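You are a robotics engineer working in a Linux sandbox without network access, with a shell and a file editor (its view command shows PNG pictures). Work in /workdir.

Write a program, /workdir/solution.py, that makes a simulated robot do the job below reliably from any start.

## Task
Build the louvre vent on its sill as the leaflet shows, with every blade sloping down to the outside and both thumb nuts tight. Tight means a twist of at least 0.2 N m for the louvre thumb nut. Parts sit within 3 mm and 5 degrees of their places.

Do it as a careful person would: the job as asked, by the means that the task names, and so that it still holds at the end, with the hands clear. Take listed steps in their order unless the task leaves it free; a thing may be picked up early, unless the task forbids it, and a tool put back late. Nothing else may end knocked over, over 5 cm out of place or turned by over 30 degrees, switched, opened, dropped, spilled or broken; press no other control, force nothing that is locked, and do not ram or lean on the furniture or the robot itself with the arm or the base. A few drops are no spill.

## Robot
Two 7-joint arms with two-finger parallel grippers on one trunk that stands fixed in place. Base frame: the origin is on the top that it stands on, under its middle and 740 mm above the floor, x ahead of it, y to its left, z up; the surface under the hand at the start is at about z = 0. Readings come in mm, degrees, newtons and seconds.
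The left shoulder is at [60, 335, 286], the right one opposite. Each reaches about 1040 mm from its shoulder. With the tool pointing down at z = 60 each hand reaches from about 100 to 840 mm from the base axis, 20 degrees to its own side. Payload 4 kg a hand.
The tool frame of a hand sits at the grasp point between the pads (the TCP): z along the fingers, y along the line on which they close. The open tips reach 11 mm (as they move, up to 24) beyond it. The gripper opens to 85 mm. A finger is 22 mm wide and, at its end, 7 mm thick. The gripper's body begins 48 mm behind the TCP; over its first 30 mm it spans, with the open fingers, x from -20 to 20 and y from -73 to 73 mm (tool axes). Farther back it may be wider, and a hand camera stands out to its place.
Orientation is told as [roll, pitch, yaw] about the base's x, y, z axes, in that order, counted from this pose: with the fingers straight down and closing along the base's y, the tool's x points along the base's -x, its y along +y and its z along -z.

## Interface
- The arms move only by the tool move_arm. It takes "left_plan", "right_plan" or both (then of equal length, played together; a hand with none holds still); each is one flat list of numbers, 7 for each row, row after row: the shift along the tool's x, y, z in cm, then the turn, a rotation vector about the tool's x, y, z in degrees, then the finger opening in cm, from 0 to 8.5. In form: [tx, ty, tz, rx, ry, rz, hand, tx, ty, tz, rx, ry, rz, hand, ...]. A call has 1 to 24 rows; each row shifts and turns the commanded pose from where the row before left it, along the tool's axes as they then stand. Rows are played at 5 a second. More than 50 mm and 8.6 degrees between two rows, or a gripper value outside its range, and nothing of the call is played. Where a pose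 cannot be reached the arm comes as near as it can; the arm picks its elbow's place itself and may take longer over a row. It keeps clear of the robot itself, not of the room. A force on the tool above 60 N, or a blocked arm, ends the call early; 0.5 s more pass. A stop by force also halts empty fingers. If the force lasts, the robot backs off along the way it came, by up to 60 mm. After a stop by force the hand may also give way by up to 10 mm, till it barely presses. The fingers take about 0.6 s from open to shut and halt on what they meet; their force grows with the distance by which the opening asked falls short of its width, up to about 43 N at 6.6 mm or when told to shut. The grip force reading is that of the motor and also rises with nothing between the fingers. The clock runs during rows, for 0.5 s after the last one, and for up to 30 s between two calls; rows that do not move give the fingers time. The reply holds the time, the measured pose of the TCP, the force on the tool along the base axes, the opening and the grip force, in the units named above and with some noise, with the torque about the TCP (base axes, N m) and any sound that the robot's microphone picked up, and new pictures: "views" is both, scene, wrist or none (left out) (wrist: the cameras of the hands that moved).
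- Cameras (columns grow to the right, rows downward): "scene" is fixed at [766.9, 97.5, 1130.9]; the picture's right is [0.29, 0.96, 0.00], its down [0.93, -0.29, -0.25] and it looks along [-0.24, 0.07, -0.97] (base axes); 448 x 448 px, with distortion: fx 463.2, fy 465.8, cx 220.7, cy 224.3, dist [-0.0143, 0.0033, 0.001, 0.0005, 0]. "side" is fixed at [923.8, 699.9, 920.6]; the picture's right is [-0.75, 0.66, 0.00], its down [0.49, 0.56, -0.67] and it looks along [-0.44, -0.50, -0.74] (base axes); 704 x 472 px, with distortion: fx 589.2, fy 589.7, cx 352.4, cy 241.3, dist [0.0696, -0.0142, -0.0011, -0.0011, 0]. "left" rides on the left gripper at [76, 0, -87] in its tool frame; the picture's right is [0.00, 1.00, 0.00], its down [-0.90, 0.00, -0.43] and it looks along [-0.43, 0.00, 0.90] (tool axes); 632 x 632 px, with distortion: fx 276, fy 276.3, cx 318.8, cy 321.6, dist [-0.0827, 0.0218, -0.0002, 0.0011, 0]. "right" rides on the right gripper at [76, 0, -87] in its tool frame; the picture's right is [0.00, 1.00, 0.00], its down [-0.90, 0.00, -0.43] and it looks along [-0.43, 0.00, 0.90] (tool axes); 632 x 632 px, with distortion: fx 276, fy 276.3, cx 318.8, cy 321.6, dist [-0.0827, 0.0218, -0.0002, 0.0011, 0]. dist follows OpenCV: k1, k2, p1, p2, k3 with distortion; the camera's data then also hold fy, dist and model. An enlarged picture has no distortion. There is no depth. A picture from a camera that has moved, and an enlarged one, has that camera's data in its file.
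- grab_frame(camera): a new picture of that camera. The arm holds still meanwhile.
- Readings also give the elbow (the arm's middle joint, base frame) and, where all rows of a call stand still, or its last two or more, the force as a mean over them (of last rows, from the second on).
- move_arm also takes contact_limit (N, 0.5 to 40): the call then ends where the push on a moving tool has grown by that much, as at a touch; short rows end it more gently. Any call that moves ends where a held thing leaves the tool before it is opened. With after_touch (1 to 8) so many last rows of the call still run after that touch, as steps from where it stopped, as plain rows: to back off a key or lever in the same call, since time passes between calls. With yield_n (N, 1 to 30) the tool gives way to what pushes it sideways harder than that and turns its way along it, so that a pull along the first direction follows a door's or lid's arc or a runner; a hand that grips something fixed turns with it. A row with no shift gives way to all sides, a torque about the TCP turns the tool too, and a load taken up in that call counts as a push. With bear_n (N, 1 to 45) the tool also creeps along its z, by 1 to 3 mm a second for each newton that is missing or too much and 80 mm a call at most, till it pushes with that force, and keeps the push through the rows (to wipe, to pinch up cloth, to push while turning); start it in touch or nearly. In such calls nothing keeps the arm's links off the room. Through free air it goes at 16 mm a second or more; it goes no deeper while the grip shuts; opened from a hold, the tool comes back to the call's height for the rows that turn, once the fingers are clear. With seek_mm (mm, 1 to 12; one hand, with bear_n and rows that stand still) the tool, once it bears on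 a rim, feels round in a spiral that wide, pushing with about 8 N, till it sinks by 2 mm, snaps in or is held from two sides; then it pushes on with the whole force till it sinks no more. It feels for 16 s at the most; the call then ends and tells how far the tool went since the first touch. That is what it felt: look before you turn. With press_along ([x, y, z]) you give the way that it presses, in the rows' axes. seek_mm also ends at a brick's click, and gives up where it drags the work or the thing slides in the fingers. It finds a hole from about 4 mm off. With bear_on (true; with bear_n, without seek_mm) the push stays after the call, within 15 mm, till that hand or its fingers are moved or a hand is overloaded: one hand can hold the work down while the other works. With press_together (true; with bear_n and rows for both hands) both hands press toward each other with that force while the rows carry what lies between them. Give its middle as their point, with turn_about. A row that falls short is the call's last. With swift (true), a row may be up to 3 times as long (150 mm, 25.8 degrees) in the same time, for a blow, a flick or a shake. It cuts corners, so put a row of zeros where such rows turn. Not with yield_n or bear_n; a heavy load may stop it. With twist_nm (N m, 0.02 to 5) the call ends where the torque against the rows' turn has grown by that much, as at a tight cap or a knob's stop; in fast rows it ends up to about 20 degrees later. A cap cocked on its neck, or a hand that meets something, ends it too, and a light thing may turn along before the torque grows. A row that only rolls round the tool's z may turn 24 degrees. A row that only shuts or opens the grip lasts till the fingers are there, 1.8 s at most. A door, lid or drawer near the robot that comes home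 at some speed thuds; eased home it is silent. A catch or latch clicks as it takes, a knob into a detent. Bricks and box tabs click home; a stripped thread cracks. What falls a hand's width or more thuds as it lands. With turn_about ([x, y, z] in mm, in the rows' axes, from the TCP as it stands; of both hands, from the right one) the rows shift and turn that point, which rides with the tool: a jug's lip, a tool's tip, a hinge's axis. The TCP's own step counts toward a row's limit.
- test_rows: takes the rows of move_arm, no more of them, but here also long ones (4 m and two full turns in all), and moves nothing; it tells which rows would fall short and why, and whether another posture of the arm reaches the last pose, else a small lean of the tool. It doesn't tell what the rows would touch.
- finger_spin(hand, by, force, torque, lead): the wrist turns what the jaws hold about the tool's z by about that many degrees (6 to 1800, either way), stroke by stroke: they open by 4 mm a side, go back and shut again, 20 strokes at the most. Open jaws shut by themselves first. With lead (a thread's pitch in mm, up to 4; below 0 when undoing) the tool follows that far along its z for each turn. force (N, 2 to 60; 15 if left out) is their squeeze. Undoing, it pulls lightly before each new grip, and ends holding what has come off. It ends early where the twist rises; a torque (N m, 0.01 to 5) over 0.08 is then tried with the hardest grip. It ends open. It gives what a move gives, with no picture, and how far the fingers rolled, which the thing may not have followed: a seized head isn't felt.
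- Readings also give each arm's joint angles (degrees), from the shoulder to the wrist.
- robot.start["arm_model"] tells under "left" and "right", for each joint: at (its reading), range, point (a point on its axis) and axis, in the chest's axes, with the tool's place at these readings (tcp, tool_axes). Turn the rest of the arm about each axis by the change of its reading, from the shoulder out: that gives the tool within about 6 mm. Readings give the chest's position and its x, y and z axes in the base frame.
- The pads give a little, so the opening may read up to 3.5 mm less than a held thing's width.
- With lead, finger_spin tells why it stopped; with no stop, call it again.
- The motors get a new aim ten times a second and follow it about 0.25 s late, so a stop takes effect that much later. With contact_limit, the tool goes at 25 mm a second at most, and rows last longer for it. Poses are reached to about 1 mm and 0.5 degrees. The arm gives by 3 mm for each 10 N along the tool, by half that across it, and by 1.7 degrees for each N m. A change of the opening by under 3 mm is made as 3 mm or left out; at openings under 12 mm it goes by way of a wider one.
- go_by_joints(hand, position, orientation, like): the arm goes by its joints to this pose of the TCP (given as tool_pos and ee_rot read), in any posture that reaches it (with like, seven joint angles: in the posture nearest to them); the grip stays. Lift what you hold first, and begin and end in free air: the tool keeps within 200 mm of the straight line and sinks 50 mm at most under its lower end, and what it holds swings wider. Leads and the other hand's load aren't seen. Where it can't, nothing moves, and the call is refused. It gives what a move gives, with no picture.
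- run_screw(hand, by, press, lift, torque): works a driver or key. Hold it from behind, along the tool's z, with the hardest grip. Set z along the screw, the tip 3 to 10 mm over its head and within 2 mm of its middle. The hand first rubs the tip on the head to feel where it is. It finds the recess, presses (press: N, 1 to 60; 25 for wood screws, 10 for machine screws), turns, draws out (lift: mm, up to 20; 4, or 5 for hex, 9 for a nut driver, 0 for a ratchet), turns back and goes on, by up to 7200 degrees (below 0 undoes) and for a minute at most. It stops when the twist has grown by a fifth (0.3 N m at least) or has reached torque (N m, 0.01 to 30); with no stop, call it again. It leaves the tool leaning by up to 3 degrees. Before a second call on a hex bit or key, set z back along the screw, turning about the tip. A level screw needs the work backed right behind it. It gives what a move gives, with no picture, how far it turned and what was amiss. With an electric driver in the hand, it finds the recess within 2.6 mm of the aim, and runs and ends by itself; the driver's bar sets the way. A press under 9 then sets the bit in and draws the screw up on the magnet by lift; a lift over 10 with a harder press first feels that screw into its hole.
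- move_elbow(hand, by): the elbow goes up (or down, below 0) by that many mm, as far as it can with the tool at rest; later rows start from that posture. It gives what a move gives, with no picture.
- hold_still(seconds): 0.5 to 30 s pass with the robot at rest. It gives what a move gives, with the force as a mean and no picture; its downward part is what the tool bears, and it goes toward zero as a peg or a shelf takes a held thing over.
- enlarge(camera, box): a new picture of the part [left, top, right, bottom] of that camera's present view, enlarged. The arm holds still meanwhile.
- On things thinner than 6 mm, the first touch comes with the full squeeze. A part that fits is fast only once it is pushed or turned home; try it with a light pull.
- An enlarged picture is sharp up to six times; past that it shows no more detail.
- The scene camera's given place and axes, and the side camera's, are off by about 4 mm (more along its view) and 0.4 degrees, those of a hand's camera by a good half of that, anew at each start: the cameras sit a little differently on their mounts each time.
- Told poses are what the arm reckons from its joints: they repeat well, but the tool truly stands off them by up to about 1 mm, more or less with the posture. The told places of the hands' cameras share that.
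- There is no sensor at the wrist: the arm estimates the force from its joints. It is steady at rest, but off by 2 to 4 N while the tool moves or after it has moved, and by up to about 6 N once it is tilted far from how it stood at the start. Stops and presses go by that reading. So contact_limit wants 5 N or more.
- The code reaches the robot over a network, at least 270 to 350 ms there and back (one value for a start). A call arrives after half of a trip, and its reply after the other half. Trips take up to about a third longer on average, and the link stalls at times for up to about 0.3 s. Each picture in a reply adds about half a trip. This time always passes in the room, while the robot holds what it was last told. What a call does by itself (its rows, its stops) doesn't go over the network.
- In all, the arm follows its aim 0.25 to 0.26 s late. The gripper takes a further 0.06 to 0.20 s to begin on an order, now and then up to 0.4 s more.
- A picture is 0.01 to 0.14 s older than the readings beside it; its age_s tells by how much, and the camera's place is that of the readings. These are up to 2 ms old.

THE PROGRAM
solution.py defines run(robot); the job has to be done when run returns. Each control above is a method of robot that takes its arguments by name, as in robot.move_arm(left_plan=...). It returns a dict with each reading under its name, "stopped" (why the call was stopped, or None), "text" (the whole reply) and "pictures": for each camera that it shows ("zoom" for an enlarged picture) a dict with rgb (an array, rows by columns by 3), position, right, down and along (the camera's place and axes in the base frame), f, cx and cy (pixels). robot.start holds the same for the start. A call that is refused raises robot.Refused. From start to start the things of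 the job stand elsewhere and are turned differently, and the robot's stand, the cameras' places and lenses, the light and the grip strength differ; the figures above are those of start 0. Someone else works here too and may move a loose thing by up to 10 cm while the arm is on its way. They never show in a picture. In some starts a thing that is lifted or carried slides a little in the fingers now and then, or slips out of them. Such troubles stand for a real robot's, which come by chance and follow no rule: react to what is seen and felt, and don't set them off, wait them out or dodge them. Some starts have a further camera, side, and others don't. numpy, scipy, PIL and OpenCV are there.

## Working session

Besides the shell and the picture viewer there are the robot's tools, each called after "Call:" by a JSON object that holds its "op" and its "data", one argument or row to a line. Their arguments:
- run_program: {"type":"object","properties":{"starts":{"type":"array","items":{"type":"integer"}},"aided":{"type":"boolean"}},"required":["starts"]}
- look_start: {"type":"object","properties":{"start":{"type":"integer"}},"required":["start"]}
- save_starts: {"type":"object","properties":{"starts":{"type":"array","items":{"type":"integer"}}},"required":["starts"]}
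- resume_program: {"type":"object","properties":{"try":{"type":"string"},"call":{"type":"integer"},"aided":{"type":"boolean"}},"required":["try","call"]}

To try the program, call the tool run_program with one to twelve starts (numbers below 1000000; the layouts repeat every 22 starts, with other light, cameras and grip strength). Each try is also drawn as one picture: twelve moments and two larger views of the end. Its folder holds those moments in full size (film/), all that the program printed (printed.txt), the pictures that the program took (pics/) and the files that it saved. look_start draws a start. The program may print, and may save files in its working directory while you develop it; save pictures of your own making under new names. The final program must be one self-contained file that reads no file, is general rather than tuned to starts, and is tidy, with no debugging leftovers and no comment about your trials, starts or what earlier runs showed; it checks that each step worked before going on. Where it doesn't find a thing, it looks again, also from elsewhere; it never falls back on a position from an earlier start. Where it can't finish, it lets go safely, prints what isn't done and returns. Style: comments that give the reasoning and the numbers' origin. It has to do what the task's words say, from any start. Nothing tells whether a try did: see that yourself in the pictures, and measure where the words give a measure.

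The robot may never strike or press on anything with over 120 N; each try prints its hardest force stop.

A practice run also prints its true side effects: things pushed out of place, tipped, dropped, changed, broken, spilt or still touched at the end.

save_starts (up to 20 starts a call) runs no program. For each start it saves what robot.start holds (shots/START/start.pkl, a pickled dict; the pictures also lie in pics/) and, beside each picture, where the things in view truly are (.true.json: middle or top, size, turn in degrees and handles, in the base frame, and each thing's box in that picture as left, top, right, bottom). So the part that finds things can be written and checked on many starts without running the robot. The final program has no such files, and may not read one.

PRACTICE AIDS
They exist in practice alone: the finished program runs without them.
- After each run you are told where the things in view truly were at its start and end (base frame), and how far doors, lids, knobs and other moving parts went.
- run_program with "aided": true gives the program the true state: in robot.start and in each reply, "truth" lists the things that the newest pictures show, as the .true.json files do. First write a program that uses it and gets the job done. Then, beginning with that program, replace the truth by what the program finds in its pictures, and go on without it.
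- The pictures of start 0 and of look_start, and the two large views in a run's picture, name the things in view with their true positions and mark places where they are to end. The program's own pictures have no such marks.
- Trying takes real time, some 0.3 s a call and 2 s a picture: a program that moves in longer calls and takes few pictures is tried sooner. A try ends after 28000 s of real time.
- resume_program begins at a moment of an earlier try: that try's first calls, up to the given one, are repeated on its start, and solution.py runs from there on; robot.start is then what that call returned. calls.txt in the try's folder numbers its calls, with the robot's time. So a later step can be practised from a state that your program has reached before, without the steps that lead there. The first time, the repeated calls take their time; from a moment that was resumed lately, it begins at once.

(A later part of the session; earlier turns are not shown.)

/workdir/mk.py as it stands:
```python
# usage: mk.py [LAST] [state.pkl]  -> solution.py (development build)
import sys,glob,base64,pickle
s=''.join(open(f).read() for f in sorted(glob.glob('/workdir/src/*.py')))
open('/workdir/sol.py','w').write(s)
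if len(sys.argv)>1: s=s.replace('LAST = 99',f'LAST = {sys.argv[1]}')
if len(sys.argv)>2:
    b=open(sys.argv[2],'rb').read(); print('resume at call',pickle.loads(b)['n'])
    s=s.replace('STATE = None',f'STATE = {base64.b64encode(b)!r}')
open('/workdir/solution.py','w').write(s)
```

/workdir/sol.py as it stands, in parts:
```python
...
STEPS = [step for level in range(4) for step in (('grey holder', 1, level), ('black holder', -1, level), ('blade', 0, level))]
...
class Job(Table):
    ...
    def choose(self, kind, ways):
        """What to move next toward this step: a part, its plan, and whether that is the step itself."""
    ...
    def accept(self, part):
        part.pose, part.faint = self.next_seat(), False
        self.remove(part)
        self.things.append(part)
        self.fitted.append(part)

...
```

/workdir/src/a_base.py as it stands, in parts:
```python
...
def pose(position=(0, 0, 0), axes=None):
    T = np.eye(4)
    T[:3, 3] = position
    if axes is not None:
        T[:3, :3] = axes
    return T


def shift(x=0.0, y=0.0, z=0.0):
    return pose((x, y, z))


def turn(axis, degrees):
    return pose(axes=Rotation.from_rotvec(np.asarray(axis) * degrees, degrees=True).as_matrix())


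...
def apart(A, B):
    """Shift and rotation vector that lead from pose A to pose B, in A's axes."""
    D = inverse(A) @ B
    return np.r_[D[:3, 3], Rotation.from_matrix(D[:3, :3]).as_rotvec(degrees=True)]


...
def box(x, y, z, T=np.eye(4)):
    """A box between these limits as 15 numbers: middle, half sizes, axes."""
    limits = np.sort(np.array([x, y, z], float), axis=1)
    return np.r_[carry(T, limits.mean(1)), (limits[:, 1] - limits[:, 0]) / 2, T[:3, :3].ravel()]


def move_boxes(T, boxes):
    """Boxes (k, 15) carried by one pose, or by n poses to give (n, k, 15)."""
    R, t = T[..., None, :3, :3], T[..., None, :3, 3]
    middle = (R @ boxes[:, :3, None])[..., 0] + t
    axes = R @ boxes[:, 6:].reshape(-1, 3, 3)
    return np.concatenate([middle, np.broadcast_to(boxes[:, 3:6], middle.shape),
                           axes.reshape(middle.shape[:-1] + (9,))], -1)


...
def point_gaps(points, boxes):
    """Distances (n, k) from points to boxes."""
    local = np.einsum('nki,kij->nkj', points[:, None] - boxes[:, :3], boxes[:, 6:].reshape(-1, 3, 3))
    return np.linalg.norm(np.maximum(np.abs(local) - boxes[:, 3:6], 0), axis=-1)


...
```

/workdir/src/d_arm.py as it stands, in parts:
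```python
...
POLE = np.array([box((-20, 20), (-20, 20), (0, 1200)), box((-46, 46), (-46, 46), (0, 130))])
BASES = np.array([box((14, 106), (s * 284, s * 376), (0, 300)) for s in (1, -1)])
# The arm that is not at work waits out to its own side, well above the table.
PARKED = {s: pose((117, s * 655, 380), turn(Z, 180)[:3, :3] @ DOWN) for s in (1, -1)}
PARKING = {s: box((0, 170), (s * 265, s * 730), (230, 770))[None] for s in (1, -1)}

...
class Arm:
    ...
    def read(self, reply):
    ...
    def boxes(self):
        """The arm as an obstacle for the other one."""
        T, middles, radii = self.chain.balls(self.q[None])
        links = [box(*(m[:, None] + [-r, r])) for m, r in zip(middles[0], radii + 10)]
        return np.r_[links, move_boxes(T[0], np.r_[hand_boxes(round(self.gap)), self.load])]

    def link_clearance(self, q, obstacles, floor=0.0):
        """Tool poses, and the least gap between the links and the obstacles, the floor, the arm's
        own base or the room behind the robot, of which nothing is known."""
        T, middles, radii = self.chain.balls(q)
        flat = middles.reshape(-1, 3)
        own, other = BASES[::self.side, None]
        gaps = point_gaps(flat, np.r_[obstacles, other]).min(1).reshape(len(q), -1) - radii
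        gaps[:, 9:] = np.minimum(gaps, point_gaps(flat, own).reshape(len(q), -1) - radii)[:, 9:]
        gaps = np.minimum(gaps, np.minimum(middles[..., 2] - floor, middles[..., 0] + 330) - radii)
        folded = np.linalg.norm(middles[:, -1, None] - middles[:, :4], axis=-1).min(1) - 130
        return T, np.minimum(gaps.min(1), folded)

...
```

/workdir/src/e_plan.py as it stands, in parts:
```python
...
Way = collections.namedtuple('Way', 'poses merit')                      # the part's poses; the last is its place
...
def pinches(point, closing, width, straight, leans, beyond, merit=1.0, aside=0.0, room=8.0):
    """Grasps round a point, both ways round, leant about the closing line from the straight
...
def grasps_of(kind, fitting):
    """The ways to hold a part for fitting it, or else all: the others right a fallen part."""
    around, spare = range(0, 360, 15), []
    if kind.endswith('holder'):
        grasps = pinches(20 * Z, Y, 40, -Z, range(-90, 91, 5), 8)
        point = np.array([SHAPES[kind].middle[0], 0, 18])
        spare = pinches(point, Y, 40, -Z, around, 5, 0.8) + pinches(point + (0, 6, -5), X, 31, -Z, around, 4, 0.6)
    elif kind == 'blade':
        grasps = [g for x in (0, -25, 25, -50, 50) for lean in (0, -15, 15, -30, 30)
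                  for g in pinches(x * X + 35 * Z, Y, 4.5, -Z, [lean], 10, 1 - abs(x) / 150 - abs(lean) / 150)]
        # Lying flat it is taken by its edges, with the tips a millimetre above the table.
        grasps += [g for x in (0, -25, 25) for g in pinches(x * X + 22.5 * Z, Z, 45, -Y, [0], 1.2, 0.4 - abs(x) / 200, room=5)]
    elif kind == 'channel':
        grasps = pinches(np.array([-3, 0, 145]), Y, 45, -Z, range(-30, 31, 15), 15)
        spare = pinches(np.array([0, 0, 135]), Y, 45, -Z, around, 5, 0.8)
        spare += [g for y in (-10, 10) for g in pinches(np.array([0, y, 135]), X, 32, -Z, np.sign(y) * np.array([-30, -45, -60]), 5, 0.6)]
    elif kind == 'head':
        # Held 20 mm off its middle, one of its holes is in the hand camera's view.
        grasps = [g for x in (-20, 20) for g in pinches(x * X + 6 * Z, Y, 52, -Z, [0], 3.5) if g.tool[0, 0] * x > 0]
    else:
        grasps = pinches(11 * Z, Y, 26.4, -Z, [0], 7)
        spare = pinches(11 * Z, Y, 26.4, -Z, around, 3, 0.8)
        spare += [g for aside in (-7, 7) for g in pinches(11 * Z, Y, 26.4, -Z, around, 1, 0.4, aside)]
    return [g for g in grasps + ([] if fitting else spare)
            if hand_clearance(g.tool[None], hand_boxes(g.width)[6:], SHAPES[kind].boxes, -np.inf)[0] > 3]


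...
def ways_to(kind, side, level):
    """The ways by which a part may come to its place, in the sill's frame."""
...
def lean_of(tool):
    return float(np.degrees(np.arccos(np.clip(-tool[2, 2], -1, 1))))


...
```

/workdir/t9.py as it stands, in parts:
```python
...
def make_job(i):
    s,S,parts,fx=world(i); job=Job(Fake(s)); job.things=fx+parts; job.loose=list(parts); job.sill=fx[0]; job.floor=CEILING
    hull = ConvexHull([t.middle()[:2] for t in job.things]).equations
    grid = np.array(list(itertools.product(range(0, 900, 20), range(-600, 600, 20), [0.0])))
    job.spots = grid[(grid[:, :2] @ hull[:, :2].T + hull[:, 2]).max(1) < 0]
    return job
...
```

```bash
cd /workdir && python3 - <<'EOF'
import re
def sub(f,a,b,n=1):
    s=open(f).read(); assert s.count(a)>=1,(f,a); open(f,'w').write(s.replace(a,b) if n==0 else s.replace(a,b,n))
sub('src/a_base.py','''def move_boxes(T, boxes):''','''def column(x, y, radius, z):
    """An upright eight-sided column as four boxes."""
    return np.array([box((-radius, radius), (-0.42 * radius, 0.42 * radius), z, shift(x, y) @ turn(Z, a))
                     for a in range(0, 180, 45)])


def move_boxes(T, boxes):''')
sub('src/d_arm.py','''BASES = np.array([box((14, 106), (s * 284, s * 376), (0, 300)) for s in (1, -1)])''','''BASE = {s: column(60, s * 330, 46, (0, 300)) for s in (1, -1)}
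BASES = np.r_[BASE[1], BASE[-1]]''')
sub('src/d_arm.py','''PARKING = {s: box((0, 170), (s * 265, s * 730), (230, 770))[None] for s in (1, -1)}''','''PARKING = {s: np.r_[column(60, s * 330, 56, (230, 770)), [box((0, 170), (s * 370, s * 730), (300, 770))]] for s in (1, -1)}''')
sub('src/d_arm.py','''        own, other = BASES[::self.side, None]
''','''        own, other = BASE[self.side], BASE[-self.side]
''')
sub('src/d_arm.py','''point_gaps(flat, own).reshape(len(q), -1) - radii)''','''point_gaps(flat, own).min(1).reshape(len(q), -1) - radii)''')
sub('src/e_plan.py','''        grasps = [g for x in (-20, 20) for g in pinches(x * X + 6 * Z, Y, 52, -Z, [0], 3.5) if g.tool[0, 0] * x > 0]
''','''        # Leaning, the tips stay higher, so that their corners clear the table.
        spare = [g for x in (-20, 20, -45, 45) for lean in (0, -15, 15, -30, 30)
                 for g in pinches(x * X + 6 * Z, Y, 52, -Z, [lean], 3.5 - abs(lean) / 6.5, 1 - abs(x) / 100 - abs(lean) / 80)]
        grasps = [g for g in spare if 0 < g.tool[0, 0] * g.tool[0, 3] < 25 and abs(g.tool[2, 0]) < 0.3]
''')
EOF
python3 mk.py; OMP_NUM_THREADS=1 python3 - <<'EOF'
from t9 import *
for g in grasps_of('head',True): print(apart(np.eye(4),g.tool),g.merit)
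for i in range(22):
    job=make_job(i)
    while len(job.fitted)<14:
        step=STEPS[len(job.fitted)]
        job.accept([t for t in job.loose if t.kind==step[0]][0])
    ways=[Way([job.sill.pose@T for T in w.poses],w.merit) for w in ways_to('head',0,0)]
    try:
        part,pl,f=job.choose('head',ways); print(i,f,pl.arm.name,round(pl.merit,2),lean_of(pl.start@pl.grasp.tool),pl.pick)
    except Trouble as e: print(i,e)
EOF
```

```text
[-20.   0.  23.   0. 180.   0.] 0.8
[-25.   0.  25.   0. 165.   0.] 0.6125
[ -15.    0.   25.   -0. -165.   -0.] 0.6125
[ 20.   0.  23. 180.   0.   0.] 0.8
[ 15.   0.  25. 178.   0.  23.] 0.6125
[ 25.   0.  25. 178.   0. -23.] 0.6125
0 True left 0.73 1.2074182697257333e-06 [-87.  15. -62. 108.  15.  66.  36.]
1 True right 0.8 0.0 [ 77.  38.   0.  61.  -0.  81. -28.]
2 True right 0.5 15.000000000000018 [ 62.  35. -52.  83.  43.  72.  99.]
3 True right 0.53 0.0 [ 81.  35.   0.  68.  -0.  78. 149.]
4 True right 0.61 0.0 [ 71.  33. -25.  74.  14.  76. -32.]
5 True right 0.77 1.4787793334710982e-06 [ 63.  36. -49.  78.  27.  78. 108.]
6 True left 0.8 0.0 [-6. 18.  0. 95. -0. 67. 79.]
7 True left 0.8 0.0 [ 2. 23.  0. 88. -0. 70. 31.]
8 True right 0.8 0.0 [ 81.  29.   0.  77.  -0.  74. -28.]
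9 True right 0.8 0.0 [ 77.  36.   0.  65.   0.  79. -41.]
10 True right 0.69 0.0 [ 78.  39.   0.  59.   0.  82. -36.]
11 True left 0.8 0.0 [-35.  16.   0.  98.  -0.  67.  58.]
12 True left 0.8 8.537736462515939e-07 [-37.  16.   0.  97.  -0.  67.  43.]
13 True right 0.76 0.0 [ 79.  37.   0.  62.  -0.  80. -40.]
14 True right 0.78 0.0 [ 73.  30. -27.  79.  14.  74. 126.]
15 True right 0.65 0.0 [ 74.  33. -25.  74.  14.  76. 112.]
16 True right 0.78 0.0 [ 71.  30. -27.  79.  14.  74. 112.]
17 True right 0.68 0.0 [ 71.  35. -24.  71.  14.  77. 138.]
18 True right 0.52 15.000000000000018 [ 69.  28. -29.  84.  25.  60. 135.]
19 True right 0.8 0.0 [ 78.  35.   0.  67.  -0.  78. -36.]
20 False right 0.2 15.000000000000018 [ 57.  46. -73.  81.  58.  86. -96.]
21 True right 0.8 0.0 [ 80.  27.   0.  80.  -0.  73. -27.]
```

```bash
cd /workdir && python3 - <<'EOF'
def sub(f,a,b,n=1):
    s=open(f).read(); assert s.count(a)>=1,(f,a); open(f,'w').write(s.replace(a,b) if n==0 else s.replace(a,b,n))
sub('src/e_plan.py','''        # Held 20 mm off its middle, one of its holes is in the hand camera's view.
        # Leaning, the tips stay higher, so that their corners clear the table.
        spare = [g for x in (-20, 20, -45, 45) for lean in (0, -15, 15, -30, 30)
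                 for g in pinches(x * X + 6 * Z, Y, 52, -Z, [lean], 3.5 - abs(lean) / 6.5, 1 - abs(x) / 100 - abs(lean) / 80)]
        grasps = [g for g in spare if 0 < g.tool[0, 0] * g.tool[0, 3] < 25 and abs(g.tool[2, 0]) < 0.3]
''','''        def across(x, lean):
            # Leaning, the tips stay higher, so that their corners clear the table.
            return pinches(x * X + 6 * Z, Y, 52, -Z, [lean], 3.5 - abs(lean) / 6.5, 1 - abs(x) / 100 - abs(lean) / 50)

        # Held 20 mm off its middle toward the hand's camera, one of its holes is in that camera's view.
        grasps = [g for x in (-20, 20) for lean in (0, -15, 15) for g in across(x, lean) if g.tool[0, 0] * x > 0]
        spare = [g for x in (0, -45, 45) for lean in (0, -15, 15, -30, 30) for g in across(x, lean)]
''')
EOF
cat > sub.py <<'EOF'
def sub(f,a,b,n=1):
    f=f if '/' in f else '/workdir/src/'+[x for x in __import__('os').listdir('/workdir/src') if x.startswith(f)][0]
    s=open(f).read(); assert s.count(a)>=1,(f,a); assert n==0 or s.count(a)==1,('ambiguous',f,a); open(f,'w').write(s.replace(a,b))
EOF
python3 mk.py
```

```text
(no output)
```

Call:
{"op": "run_program", "data": {
  "starts": [201,220]
}}

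```text
start 201: the program ran to its end; ended at 2269 s after 546 calls; force stops 0; side effects: none; picture: runs/019_start201/film.png
truly, at the start (base frame, mm): blade holder middle [596.0, -156.0, 20.0], turned 135.0 degrees; blade holder middle [335.0, 36.0, 20.0], turned 159.0 degrees; louvre blade middle [519.0, -18.0, 31.0], turned 117.0 degrees; blade holder middle [650.0, -267.0, 20.0], turned 140.0 degrees; blade holder middle [363.0, 151.0, 20.0], turned 117.0 degrees; louvre blade middle [488.0, -34.0, 31.0], turned 117.0 degrees; blade holder middle [531.0, -217.0, 20.0], turned 136.0 degrees; blade holder middle [293.0, 113.0, 20.0], turned 138.0 degrees; louvre blade middle [456.0, -50.0, 31.0], turned 117.0 degrees; blade holder middle [611.0, -224.0, 20.0], turned 135.0 degrees; blade holder middle [172.0, 124.0, 20.0], turned 129.0 degrees; louvre blade middle [425.0, -66.0, 31.0], turned 117.0 degrees; louvre head middle [154.0, 225.0, 6.0], turned -130.0 degrees; jamb channel middle [578.0, -308.0, 80.0], turned 125.0 degrees; jamb channel middle [219.0, 22.0, 80.0], turned -48.0 degrees; louvre thumb nut middle [644.0, -385.0, 8.0], turned 147.0 degrees
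truly, at the end (base frame, mm): blade holder middle [415.0, -202.0, 80.0], turned 135.0 degrees; blade holder middle [264.0, -51.0, 80.0], turned 135.0 degrees; louvre blade middle [339.0, -126.0, 161.0], turned -45.0 degrees; blade holder middle [415.0, -202.0, 160.0], turned 135.0 degrees; blade holder middle [265.0, -51.0, 40.0], turned 135.0 degrees; louvre blade middle [339.0, -126.0, 121.0], turned -45.0 degrees; blade holder middle [415.0, -202.0, 120.0], turned 135.0 degrees; blade holder middle [264.0, -51.0, 120.0], turned 135.0 degrees; louvre blade middle [340.0, -127.0, 81.0], turned -45.0 degrees; blade holder middle [414.0, -202.0, 40.0], turned 135.0 degrees; blade holder middle [264.0, -51.0, 160.0], turned 135.0 degrees; louvre blade middle [340.0, -127.0, 41.0], turned -45.0 degrees; louvre head middle [340.0, -126.0, 179.0], turned -45.0 degrees; jamb channel middle [416.0, -203.0, 100.0], turned 135.0 degrees; jamb channel middle [263.0, -49.0, 100.0], turned -45.0 degrees; louvre thumb nut middle [260.0, -47.0, 193.0], turned -50.0 degrees
4] gap 43.2 0.1 
#542 2257s move_arm left {'contact_limit': 14} [260.2, -46.7, 245.0] [0.0, -0.1, -156.6] F [-1.0, 1.3, 0.9] M [-0.43, -0.15, -0.32] gap 43.2 0.0 
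#543 2258s move_arm left {'contact_limit': 14} [260.1, -46.6, 255.6] [0.0, -0.1, -156.6] F [-2.0, 1.7, -0.2] M [-0.38, -0.41, -0.13] gap 43.2 0.1 
#544 enlarge left
    tightened 90 185.55
#545 2264s go_by_joints left {'dq': 3} [437.8, 391.5, 320.4] [-0.4, -0.3, -168.3] F [-1.9, 1.3, -0.7] M [-0.24, -0.41, 0.06] gap 43.2 0.0 
#546 2269s go_by_joints left {'dq': 9} [117.0, 655.0, 379.4] [0.1, 0.1, -180.0] F [-0.9, 0.4, 1.1] M [0.03, -0.22, 0.02] gap 43.2 0.0 
The louvre vent is built and both nuts are tight.
............................................................................................................................................................................................................................................................................................................................................................................................................................................................................................................................................................................................................................................................................................................................................................................................................................................................................................................................................................................................................................................................................................................................................................................................................................................................................................................................................................................................................................................................................................................................................................
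[61] setback: a grey holder is not where it was
[388] blade: go_by_joints was refused: it found no way there; nothing moved
[389] blade: go_by_joints was refused: it found no way there; nothing moved
[398] setback: the blade did not get to its place
[546] The louvre vent is built and both nuts are tight. wall 2477 cpu 96

start 220: the program ran to its end; ended at 1117 s after 303 calls; force stops 0; side effects: none; picture: runs/019_start220/film.png
truly, at the start (base frame, mm): blade holder middle [568.0, -8.0, 20.0], turned 81.0 degrees; blade holder middle [544.0, 349.0, 20.0], turned 82.0 degrees; louvre blade middle [577.0, 144.0, 31.0], turned 96.0 degrees; blade holder middle [546.0, -104.0, 20.0], turned 98.0 degrees; blade holder middle [572.0, 438.0, 20.0], turned 75.0 degrees; louvre blade middle [542.0, 140.0, 31.0], turned 96.0 degrees; blade holder middle [427.0, -37.0, 20.0], turned 76.0 degrees; blade holder middle [333.0, 381.0, 20.0], turned 125.0 degrees; louvre blade middle [508.0, 136.0, 31.0], turned 96.0 degrees; blade holder middle [490.0, -32.0, 20.0], turned 101.0 degrees; blade holder middle [425.0, 378.0, 20.0], turned 92.0 degrees; louvre blade middle [473.0, 133.0, 31.0], turned 96.0 degrees; louvre head middle [311.0, 529.0, 6.0], turned 163.0 degrees; jamb channel middle [358.0, -49.0, 80.0], turned 120.0 degrees; jamb channel middle [455.0, 296.0, 80.0], turned -81.0 degrees; louvre thumb nut middle [477.0, -139.0, 8.0], turned 72.0 degrees
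truly, at the end (base frame, mm): blade holder middle [568.0, -8.0, 20.0], turned 81.0 degrees; blade holder middle [350.0, 276.0, 40.0], turned 90.0 degrees; louvre blade middle [577.0, 144.0, 31.0], turned 96.0 degrees; blade holder middle [350.0, 63.0, 40.0], turned 90.0 degrees; blade holder middle [572.0, 438.0, 20.0], turned 75.0 degrees; louvre blade middle [542.0, 140.0, 31.0], turned 96.0 degrees; blade holder middle [427.0, -37.0, 20.0], turned 76.0 degrees; blade holder middle [333.0, 381.0, 20.0], turned 125.0 degrees; louvre blade middle [507.0, 137.0, 31.0], turned 96.0 degrees; blade holder middle [490.0, -32.0, 20.0], turned 101.0 degrees; blade holder middle [425.0, 378.0, 20.0], turned 92.0 degrees; louvre blade middle [473.0, 133.0, 31.0], turned 96.0 degrees; louvre head middle [311.0, 529.0, 6.0], turned 163.0 degrees; jamb channel middle [358.0, -49.0, 80.0], turned 120.0 degrees; jamb channel middle [455.0, 296.0, 80.0], turned -81.0 degrees; louvre thumb nut middle [477.0, -139.0, 8.0], turned 72.0 degrees
F [2.0, 0.1, -0.4] M [-0.03, 0.05, 0.04] gap 85.3 0.1 
Not done: blade 1, grey holder 2, black holder 2, blade 2, grey holder 3, black holder 3, blade 3, grey holder 4, black holder 4, blade 4, channel, channel, head, nut, nut, tightening the nuts.
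............................................................................................................................................................................................................................................................................................................................................................................................................................................................................................................................................................................................................................................................................................................................................................................................................................................................................................................................................................................................................................................................................................................................................................................................................................................................................................................................................................................................................................................................................................................................................................
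[64] setback: the hand met something over the black holder: stopped in row 2 (left hand): the force on the tool changed by as much as w
[114] setback: go_by_joints was refused: it found no way there; nothing moved
[166] setback: go_by_joints was refused: it found no way there; nothing moved
[257] setback: no blade is to be found
[301] setback: no blade is to be found
[301] setback: no blade is to be found
[301] setback: no blade is to be found
[301] setback: no blade is to be found
[301] setback: no blade is to be found
[301] setback: no blade is to be found
[301] Stopped: too many tries.
[303] Not done: blade 1, grey holder 2, black holder 2, blade 2, grey holder 3, black holder 3, blade 3, grey holder 4, black holder 4,  wall 782 cpu 114
```

```bash
cd /workdir && sed -n 1,400p runs/019_start220/printed.txt | cut -c1-230 | sed -n 55,230p
```

```text
    locate black holder 0.66 0.94 [ 0.55 -0.19 -0.    0.    0.   -0.2 ]
    locate black holder 0.66 0.95 [-0.15  0.08 -0.   -0.    0.    0.08]
    locate black holder 0.67 0.95 [-0.39  0.05 -0.    0.    0.    0.21]
    locate black holder 0.62 0.95 [-0.07 -0.12 -0.   -0.    0.    0.88]
    locate nut 0.65 0.89 [-0.5   0.43 -0.   -0.   -0.   -0.  ]
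    locate nut 0.58 0.87 [ 0.36  0.05  0.   -0.    0.   -0.  ]
=== fitted 0 at call 38
    PLAN ('grey holder', 1, 0) grey holder True left 0.39 lean 40.0 40.0 [545.07 349.54  20.  ]
#39 173s go_by_joints right {'dq': 2} [471.7, -401.7, 351.4] [9.0, -8.0, -114.1] F [1.4, -0.2, 0.0] M [0.09, 0.06, -0.09] gap 85.3 0.0 
#40 178s go_by_joints right {'dq': 14} [116.7, -654.4, 380.1] [0.2, 0.1, -179.8] F [2.0, 1.9, 0.3] M [-0.21, 0.13, -0.15] gap 85.3 0.0 
#41 186s go_by_joints left {'dq': 1} [547.2, 364.0, 264.0] [0.2, -39.8, -98.9] F [-0.4, 1.1, 0.2] M [-0.03, 0.29, -0.02] gap 85.3 0.1 
#42 grab_frame left
    locate grey holder 0.66 0.97 [ 0.52 -0.38  0.    0.   -0.   -0.23]
#43 194s move_arm left {'contact_limit': 14} [546.1, 363.1, 86.3] [-0.1, -40.0, -98.4] F [-1.7, 2.3, 0.7] M [-0.03, 0.01, 0.06] gap 56.4 0.0 
#44 grab_frame left
    watch black holder [490.37 -31.38  20.  ] 0.18
    locate grey holder 0.67 0.98 [-0.33 -0.08  0.    0.   -0.    0.37]
#45 198s move_arm left {'contact_limit': 14} [547.0, 364.9, 30.8] [-0.1, -40.0, -98.4] F [-1.3, 1.0, 0.9] M [0.08, 0.07, 0.02] gap 56.4 0.1 
#46 200s move_arm left {} [547.0, 364.9, 31.0] [-0.1, -39.9, -98.4] F [-1.4, 0.5, 0.7] M [0.14, 0.05, 0.03] gap 40.0 31.7 
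#47 210s move_arm left {'contact_limit': 14} [547.3, 365.5, 264.6] [0.0, -39.9, -98.4] F [-1.1, -0.1, 0.1] M [0.15, 0.14, -0.16] gap 40.0 31.7 
#48 214s go_by_joints left {'dq': 4} [350.2, 292.5, 264.2] [0.1, -39.9, -90.2] F [0.1, 1.0, 0.7] M [-0.04, 0.11, -0.04] gap 40.0 31.1 
#49 grab_frame left
    frame 0.95 [ 0.64 -0.49  0.21  0.04 -0.04  0.01]
#50 enlarge left
    held grey holder 0.59 0.97 [-0.68  0.67 -0.69  0.05 -0.04  0.02]
#51 217s move_arm left {'contact_limit': 14} [349.9, 293.2, 232.5] [0.1, -39.9, -90.2] F [-0.5, 0.2, 0.5] M [0.08, 0.21, -0.06] gap 40.0 31.9 
#52 223s move_arm left {'contact_limit': 8} [349.5, 292.6, 196.7] [0.1, -39.9, -90.2] F [0.1, 0.8, 0.7] M [0.1, 0.17, -0.07] gap 40.0 31.6 
#53 229s move_arm left {'contact_limit': 20} [349.5, 292.7, 55.5] [-0.1, -40.0, -89.9] F [-1.2, 2.0, 0.2] M [0.06, 0.08, -0.05] gap 40.0 31.7 
#54 231s move_arm left {'contact_limit': 8} [349.9, 292.4, 51.2] [-0.1, -40.0, -89.9] F [-1.1, 2.1, 6.4] M [0.08, -0.11, 0.03] gap 40.0 31.3 
    at seat [-0.62 -0.62  0.59  0.07  0.08  0.02]
#55 233s move_arm left {} [349.9, 292.5, 51.1] [0.0, -39.9, -89.9] F [-1.5, 1.9, -0.2] M [0.07, -0.04, 0.04] gap 56.4 0.0 
#56 235s move_arm left {'contact_limit': 14} [349.7, 292.5, 81.1] [0.0, -39.9, -89.9] F [-0.8, -0.3, 0.2] M [0.02, 0.27, 0.01] gap 56.4 0.1 
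#57 243s move_arm left {'contact_limit': 14} [349.8, 293.4, 255.2] [0.0, -39.9, -89.9] F [-1.5, -0.2, 1.0] M [0.46, 0.11, -0.18] gap 56.4 0.1 
#58 grab_frame left
    frame 0.95 [ 0.46 -0.51 -0.01  0.03 -0.08  0.03]
    seated grey holder 0.7 1.0 [-0.52 -0.22  0.58 -0.06  0.36  0.04]
=== fitted 1 at call 58
    PLAN ('black holder', -1, 0) black holder True left 0.42 lean 40.0 40.0 [568.72  -7.7   20.  ]
#59 248s go_by_joints left {'dq': 1} [489.4, 208.8, 288.3] [7.2, -26.8, -97.7] F [0.6, 0.6, -0.7] M [0.05, 0.41, -0.24] gap 56.4 0.2 
#60 251s go_by_joints left {'dq': 0} [568.9, -3.9, 273.5] [23.1, -17.7, -110.2] F [-0.1, 0.9, 0.3] M [-0.03, 0.21, -0.15] gap 56.4 0.0 
#61 grab_frame left
    locate black holder 0.7 0.95 [ 1.11 -0.05  0.   -0.   -0.    0.24]
#62 260s move_arm left {'contact_limit': 14} [569.4, -3.3, 86.1] [0.1, -40.1, -98.4] F [-0.4, 0.1, 0.3] M [0.18, 0.19, -0.15] gap 56.4 0.1 
#63 grab_frame left
    locate black holder 0.7 0.92 [ 0.2  -0.66  0.    0.   -0.    0.03]
#64 264s move_arm left {'contact_limit': 14} [570.0, -2.9, 42.2] [0.1, -38.9, -98.2] F [-0.9, 0.4, 2.0] M [0.43, 0.11, -0.12] gap 56.4 0.1 stopped in row 2 (left hand): the force on the tool changed by as much as was asked; the co
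setback: the hand met something over the black holder: stopped in row 2 (left hand): the force on the tool changed by as much as was asked; the commanded pose now lies on the row's line, as far along as the tool got
=== fitted 1 at call 64
#65 267s move_arm left {'contact_limit': 14} [569.1, -2.5, 85.7] [0.3, -41.1, -98.8] F [-0.4, 1.0, -0.2] M [0.0, 0.04, -0.13] gap 56.4 0.1 
#66 275s move_arm left {'contact_limit': 14} [568.8, 0.8, 274.0] [23.3, -18.7, -110.4] F [-1.0, -0.5, 0.0] M [0.2, -0.02, -0.09] gap 56.4 0.1 
#67 276s move_arm left {'contact_limit': 14} [568.9, 0.9, 272.6] [23.3, -18.7, -110.4] F [-1.3, -0.9, -0.1] M [0.26, -0.05, -0.02] gap 56.4 0.1 
#68 282s go_by_joints left {'dq': 1} [525.3, 38.1, 283.0] [0.0, 8.1, 135.2] F [-0.5, 1.6, -0.5] M [-0.26, 0.09, -0.16] gap 56.4 0.0 
#69 grab_frame left
#70 292s go_by_joints left {'dq': 2} [548.7, 62.1, 280.8] [-7.5, -18.9, -44.4] F [-1.2, 1.1, -0.8] M [-0.2, -0.03, -0.03] gap 56.4 0.1 
#71 grab_frame left
#72 306s go_by_joints left {'dq': 0} [485.0, 37.8, 273.0] [-19.8, -11.8, 45.6] F [0.6, 1.0, 0.2] M [0.11, 0.38, 0.07] gap 56.4 0.1 
#73 grab_frame left
    hunt black holder [(0.65, array([569.,  -8.,  20.])), (0.36, array([570., -12.,  16.])), (0.33, array([568., -12.,  16.])), (0.41, array([568.,  -8.,  20.])), (0.45, array([569.,  -7.,  20.])), (0.53, array([569.,  -7.,  20.])
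#74 316s go_by_joints left {'dq': 1} [505.0, -8.4, 282.8] [0.1, 8.0, 179.9] F [1.0, 0.6, 0.8] M [-0.06, 0.32, -0.16] gap 56.4 0.0 
#75 enlarge left
#76 326s go_by_joints left {'dq': 3} [501.2, -7.2, 282.5] [0.0, -20.2, 0.0] F [0.3, 1.1, 0.3] M [0.09, 0.2, -0.08] gap 56.4 0.1 
#77 enlarge left
#78 340s go_by_joints left {'dq': 2} [503.6, 41.6, 277.7] [14.3, -16.1, -90.9] F [-1.7, 0.5, 0.7] M [0.08, 0.02, 0.14] gap 56.4 0.1 
#79 enlarge left
    identify black holder [0.58, 0.2, 0.17, 0.29, 0.33, 0.41] [567.81 -12.35   0.     0.     0.    81.82]
    locate black holder 0.58 0.41 [-0.18 -0.64  0.    0.   -0.   -0.44]
#80 349s go_by_joints left {'dq': 6} [97.7, 131.6, 414.8] [-5.0, 7.9, 85.3] F [-0.3, 1.3, 0.0] M [-0.06, 0.07, -0.12] gap 56.4 0.1 
#81 351s go_by_joints left {'dq': 5} [69.0, 144.8, 341.6] [-20.2, -12.1, 45.4] F [0.4, 0.1, 0.7] M [0.12, 0.4, -0.02] gap 56.4 0.1 
#82 grab_frame left
#83 354s go_by_joints left {'dq': 3} [177.4, 272.5, 456.0] [-11.9, -7.5, 88.5] F [-0.1, 0.5, -0.1] M [0.0, 0.09, -0.15] gap 56.4 0.0 
#84 358s go_by_joints left {'dq': 3} [355.9, 144.8, 362.7] [0.1, 7.9, 134.8] F [0.3, 1.0, -0.2] M [-0.13, 0.16, -0.06] gap 56.4 0.2 
#85 grab_frame left
#86 361s go_by_joints left {'dq': 1} [575.7, 164.8, 362.9] [0.1, 7.9, 135.2] F [-0.2, -0.1, 0.1] M [0.13, 0.09, -0.05] gap 56.4 0.0 
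#87 grab_frame left
#88 364s go_by_joints left {'dq': 0} [537.1, 380.6, 363.2] [0.1, 8.0, 179.9] F [1.6, -0.2, 0.8] M [0.01, 0.33, -0.03] gap 56.4 0.1 
#89 grab_frame left
#90 367s go_by_joints left {'dq': 2} [286.7, 420.0, 363.3] [0.2, 8.1, 179.9] F [0.0, 0.9, 1.2] M [0.03, 0.23, -0.16] gap 56.4 0.1 
#91 grab_frame left
#92 371s go_by_joints left {'dq': 13} [116.5, 654.9, 380.0] [0.0, 0.2, 179.8] F [0.5, 0.7, 0.3] M [0.14, 0.11, -0.14] gap 56.4 0.1 
#93 376s go_by_joints right {'dq': 2} [300.8, -293.9, 358.6] [3.7, -9.7, -112.4] F [0.4, 0.5, 0.3] M [-0.09, -0.25, -0.22] gap 85.3 0.1 
#94 382s go_by_joints right {'dq': 5} [68.7, -144.7, 342.1] [19.8, -12.0, -45.7] F [2.2, 1.1, -0.3] M [-0.23, 0.1, 0.09] gap 85.3 0.1 
#95 grab_frame right
#96 385s go_by_joints right {'dq': 3} [172.3, -187.4, 464.7] [19.4, 12.4, -99.6] F [0.8, 1.3, -2.1] M [-0.07, 0.05, -0.25] gap 85.3 0.0 
#97 388s go_by_joints right {'dq': 2} [355.8, -145.3, 363.3] [0.0, 7.8, -135.2] F [1.0, 1.2, 0.0] M [-0.25, 0.16, -0.14] gap 85.3 0.0 
#98 grab_frame right
#99 392s go_by_joints right {'dq': 1} [575.8, -164.9, 363.1] [0.1, 7.8, -135.1] F [0.4, 0.0, -0.3] M [-0.24, -0.1, -0.03] gap 85.3 0.2 
#100 grab_frame right
#101 395s go_by_joints right {'dq': 0} [536.4, -380.2, 363.6] [0.0, 8.2, 180.0] F [0.0, -0.1, -0.5] M [-0.1, -0.12, -0.05] gap 85.3 0.0 
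#102 grab_frame right
#103 398s go_by_joints right {'dq': 1} [286.7, -420.3, 363.6] [0.3, 7.9, -179.9] F [0.5, 0.0, 1.0] M [0.13, 0.03, -0.21] gap 85.3 0.0 
#104 grab_frame right
    hunt black holder [(0.6, array([568.,  -8.,  20.])), (0.14, array([-4., 57., 20.])), (0.34, array([570.,  -7.,  16.])), (0.14, array([-2., 53., 16.])), (0.3, array([568., -13.,  16.])), (0.16, array([-5., 55., 16.])), (0.33, a
#105 409s go_by_joints right {'dq': 1} [523.9, -52.4, 283.1] [0.1, 7.7, -135.1] F [0.0, -0.4, -0.8] M [0.09, -0.08, -0.03] gap 85.3 0.0 
#106 enlarge right
#107 418s go_by_joints right {'dq': 1} [547.0, -76.7, 281.0] [7.5, -19.1, 44.3] F [1.2, 2.0, -0.5] M [-0.23, 0.17, 0.02] gap 85.3 0.0 
#108 enlarge right
#109 424s go_by_joints right {'dq': 1} [588.4, -76.4, 281.1] [-7.1, -19.2, 135.8] F [1.4, -2.3, -1.2] M [0.3, 0.37, -0.07] gap 85.3 0.1 
#110 enlarge right
    identify black holder [0.58, 0.22, 0.2, 0.32, 0.36, 0.46] [568.15 -13.44   0.     0.     0.    81.82]
    locate black holder 0.58 0.43 [-0.18  0.22  0.    0.    0.   -0.55]
#111 438s go_by_joints right {'dq': 4} [290.7, -24.8, 471.8] [-13.0, 4.6, -139.9] F [1.9, 0.8, -0.1] M [-0.15, 0.11, -0.09] gap 85.3 0.0 
#112 442s go_by_joints right {'dq': 1} [112.3, -199.0, 508.6] [-3.6, 24.3, -54.6] F [1.2, 1.4, 1.1] M [-0.25, 0.02, 0.03] gap 85.3 0.0 
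#113 445s go_by_joints right {'dq': 3} [-135.8, -189.7, 581.7] [7.6, 14.3, -24.8] F [1.5, 2.6, 0.7] M [-0.45, 0.07, 0.07] gap 85.3 0.1 
setback: go_by_joints was refused: it found no way there; nothing moved
=== fitted 1 at call 114
#115 448s go_by_joints right {'dq': 1} [-152.9, -232.8, 665.1] [19.3, 27.6, -23.7] F [2.3, 1.9, 0.6] M [-0.28, 0.31, 0.26] gap 85.3 0.0 
#116 451s go_by_joints right {'dq': 2} [84.7, -69.7, 783.8] [33.5, 37.2, -50.7] F [1.7, 3.3, 1.4] M [-0.51, 0.06, 0.04] gap 85.3 0.0 
#117 454s go_by_joints right {'dq': 2} [141.0, -38.7, 802.5] [16.1, 48.0, -85.0] F [1.4, 2.1, 1.8] M [-0.34, -0.01, -0.19] gap 85.3 0.0 
#118 457s go_by_joints right {'dq': 1} [524.5, -51.3, 283.0] [-0.2, 7.9, -135.0] F [1.2, 1.7, 0.7] M [-0.27, 0.16, -0.07] gap 85.3 0.0 
#119 grab_frame right
#120 467s go_by_joints right {'dq': 3} [549.3, -75.3, 281.2] [7.4, -19.2, 44.1] F [1.4, 1.1, -0.5] M [-0.11, 0.17, -0.11] gap 85.3 0.1 
#121 grab_frame right
#122 472s go_by_joints right {'dq': 1} [590.4, -75.0, 280.7] [-7.2, -19.0, 135.8] F [0.3, 0.5, 2.4] M [-0.15, -0.16, -0.03] gap 85.3 0.0 
#123 grab_frame right
    hunt black holder [(0.6, array([569.,  -9.,  20.])), (0.36, array([569., -14.,  16.])), (0.31, array([571.,  -3.,  16.])), (0.41, array([569.,  -9.,  20.])), (0.44, array([570.,  -9.,  20.])), (0.5, array([569.,  -9.,  20.]))]
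#124 480s go_by_joints right {'dq': 1} [524.0, -53.4, 282.8] [0.1, 7.9, -135.0] F [1.8, -0.9, -0.6] M [0.19, 0.31, -0.15] gap 85.3 0.0 
#125 enlarge right
#126 490s go_by_joints right {'dq': 2} [547.6, -76.7, 281.4] [7.3, -19.0, 44.4] F [-0.7, 1.2, 0.3] M [-0.15, -0.07, -0.05] gap 85.3 0.1 
#127 enlarge right
#128 496s go_by_joints right {'dq': 2} [589.4, -76.7, 280.7] [-7.3, -19.1, 135.7] F [0.4, 0.1, -0.9] M [0.14, 0.08, -0.04] gap 85.3 0.1 
#129 enlarge right
    identify black holder [0.59, 0.21, 0.21, 0.32, 0.36, 0.47] [567.81 -13.02   0.     0.     0.    81.82]
    locate black holder 0.59 0.54 [-0.52 -0.45  0.    0.    0.   -0.54]
#130 503s go_by_joints right {'dq': 2} [478.9, -532.6, 348.5] [-10.0, 0.2, 157.3] F [1.6, 1.1, 0.0] M [-0.15, 0.16, 0.04] gap 85.3 0.1 
#131 507s go_by_joints right {'dq': 10} [117.0, -654.9, 380.0] [0.0, 0.2, 179.6] F [0.8, 0.4, 0.2] M [-0.03, 0.07, -0.01] gap 85.3 0.0 
#132 513s go_by_joints left {'dq': 3} [301.0, 293.9, 359.1] [-3.7, -9.9, 112.4] F [1.1, 1.5, 0.6] M [-0.17, 0.42, 0.17] gap 56.4 0.1 
#133 518s go_by_joints left {'dq': 5} [69.5, 144.4, 341.7] [-19.9, -11.9, 45.9] F [2.2, 2.2, 0.5] M [-0.25, 0.59, -0.4] gap 56.4 0.1 
#134 grab_frame left
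#135 521s go_by_joints left {'dq': 0} [260.6, 158.3, 461.7] [-23.1, -0.8, 80.1] F [0.2, 1.4, -0.1] M [-0.2, 0.05, -0.11] gap 56.4 0.1 
#136 525s go_by_joints left {'dq': 5} [355.9, 145.0, 363.2] [-0.1, 8.0, 135.2] F [0.4, 1.2, -0.5] M [-0.14, 0.17, -0.07] gap 56.4 0.1 
#137 grab_frame left
#138 529s go_by_joints left {'dq': 0} [556.8, 119.7, 363.1] [-0.2, 8.0, 179.8] F [-0.1, -0.1, 0.4] M [0.14, 0.18, -0.1] gap 56.4 0.0 
#139 grab_frame left
#140 532s go_by_joints left {'dq': 2} [537.0, 380.4, 363.0] [0.2, 7.9, -179.8] F [0.8, 1.1, -0.3] M [0.01, 0.17, 0.12] gap 56.4 0.1 
#141 grab_frame left
#142 535s go_by_joints left {'dq': 1} [286.8, 420.0, 363.3] [0.1, 8.0, -179.8] F [1.2, 1.1, 0.3] M [0.12, 0.34, -0.1] gap 56.4 0.0 
#143 grab_frame left
#144 540s go_by_joints left {'dq': 11} [116.6, 654.9, 379.7] [-0.1, 0.1, 179.9] F [1.1, 0.5, -1.0] M [0.16, 0.22, -0.14] gap 56.4 0.0 
#145 545s go_by_joints right {'dq': 3} [300.7, -293.1, 359.4] [4.0, -9.9, -112.5] F [-0.6, -2.0, 0.4] M [0.25, -0.18, -0.05] gap 85.3 0.1 
#146 550s go_by_joints right {'dq': 5} [68.6, -144.8, 342.0] [20.0, -11.8, -45.7] F [1.7, -0.5, 3.0] M [0.02, 0.09, -0.05] gap 85.3 0.0 
#147 grab_frame right
#148 554s go_by_joints right {'dq': 2} [111.6, -127.2, 495.1] [18.9, -2.5, -58.9] F [0.9, 0.7, -0.6] M [-0.07, 0.04, -0.21] gap 85.3 0.0 
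#149 557s go_by_joints right {'dq': 4} [355.9, -144.7, 362.9] [-0.2, 7.8, -135.1] F [-0.9, -0.1, 0.7] M [0.13, 0.08, -0.09] gap 85.3 0.0 
#150 grab_frame right
#151 561s go_by_joints right {'dq': 0} [557.0, -120.5, 363.1] [-0.2, 7.7, 179.8] F [-0.9, -0.6, 1.5] M [0.02, -0.07, -0.18] gap 85.3 0.0 
#152 grab_frame right
#153 564s go_by_joints right {'dq': 2} [536.7, -380.3, 363.6] [0.1, 8.0, 180.0] F [1.1, 1.2, 0.6] M [-0.29, 0.13, 0.0] gap 85.3 0.0 
#154 grab_frame right
#155 567s go_by_joints right {'dq': 2} [286.6, -420.4, 363.5] [0.2, 8.1, 179.9] F [0.6, -0.8, -1.3] M [0.12, 0.06, -0.06] gap 85.3 0.0 
#156 grab_frame right
    hunt black holder [(0.59, array([569.,  -8.,  20.])), (0.17, array([ 1., 42., 20.])), (0.35, array([570.,  -7.,  16.])), (0.14, array([-13.,  50.,  16.])), (0.31, array([568., -13.,  16.])), (0.15, array([-1., 55., 16.])), (0.
#157 578s go_by_joints right {'dq': 2} [524.2, -52.2, 283.0] [-0.2, 7.8, -135.0] F [1.3, -1.1, -1.3] M [0.17, 0.08, -0.14] gap 85.3 0.0 
#158 enlarge right
#159 588s go_by_joints right {'dq': 1} [548.0, -76.5, 281.7] [7.2, -19.1, 44.4] F [1.3, -0.2, 0.4] M [-0.04, 0.09, 0.03] gap 85.3 0.0 
#160 enlarge right
#161 594s go_by_joints right {'dq': 2} [589.3, -76.1, 281.4] [-7.1, -19.0, 135.8] F [0.9, 0.6, -0.2] M [-0.04, 0.01, 0.04] gap 85.3 0.0 
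#162 enlarge right
    identify black holder [0.58, 0.22, 0.2, 0.32, 0.35, 0.46] [568.22 -13.44   0.     0.     0.    81.82]
    locate black holder 0.58 0.54 [-0.22  0.    0.    0.    0.   -0.41]
#163 606s go_by_joints right {'dq': 1} [388.9, 62.9, 612.6] [-7.5, 27.7, -143.5] F [1.0, 0.1, -0.3] M [-0.07, 0.11, 0.12] gap 85.3 0.1 
#164 610s go_by_joints right {'dq': 1} [188.1, -109.7, 856.5] [47.9, 41.8, -54.8] F [0.3, 2.8, 2.8] M [-0.42, -0.09, -0.25] gap 85.3 0.1 
#165 614s go_by_joints right {'dq': 1} [-61.4, -335.1, 792.3] [58.6, -27.7, 52.2] F [0.9, 2.0, 2.0] M [-0.41, -0.16, 0.08] gap 85.3 0.1 
setback: go_by_joints was refused: it found no way there; nothing moved
=== fitted 1 at call 166
#167 617s go_by_joints right {'dq': 2} [55.2, -153.2, 835.0] [59.7, -7.6, -1.7] F [1.2, 3.1, 1.2] M [-0.42, 0.18, 0.14] gap 85.3 0.0 
#168 621s go_by_joints right {'dq': 0} [385.3, -47.1, 628.1] [21.3, 11.5, -96.9] F [0.7, 2.0, 0.8] M [-0.38, 0.14, -0.21] gap 85.3 0.0 
#169 624s go_by_joints right {'dq': 1} [524.9, -51.6, 283.4] [-0.1, 7.9, -135.3] F [0.4, 2.0, 1.5] M [-0.34, -0.05, -0.16] gap 85.3 0.1 
#170 grab_frame right
#171 634s go_by_joints right {'dq': 1} [548.8, -74.6, 281.3] [7.2, -19.0, 44.3] F [1.3, 1.1, 0.0] M [-0.07, 0.07, -0.1] gap 85.3 0.2 
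#172 grab_frame right
#173 640s go_by_joints right {'dq': 0} [590.0, -75.2, 281.4] [-7.2, -19.0, 135.9] F [0.4, -0.1, 0.4] M [-0.04, -0.14, 0.09] gap 85.3 0.1 
#174 grab_frame right
    hunt black holder [(0.6, array([570.,  -8.,  20.])), (0.36, array([569., -14.,  16.])), (0.29, array([569., -13.,  16.])), (0.41, array([569.,  -9.,  20.])), (0.44, array([570.,  -9.,  20.])), (0.49, array([569.,  -8.,  20.]))
#175 648s go_by_joints right {'dq': 1} [525.3, -52.4, 283.2] [-0.2, 8.1, -135.0] F [0.6, 0.6, 1.8] M [-0.2, 0.13, -0.17] gap 85.3 0.0 
#176 enlarge right
#177 657s go_by_joints right {'dq': 3} [548.8, -76.2, 281.2] [7.1, -19.1, 44.7] F [1.1, 0.3, 1.1] M [-0.05, 0.03, -0.17] gap 85.3 0.1 
```

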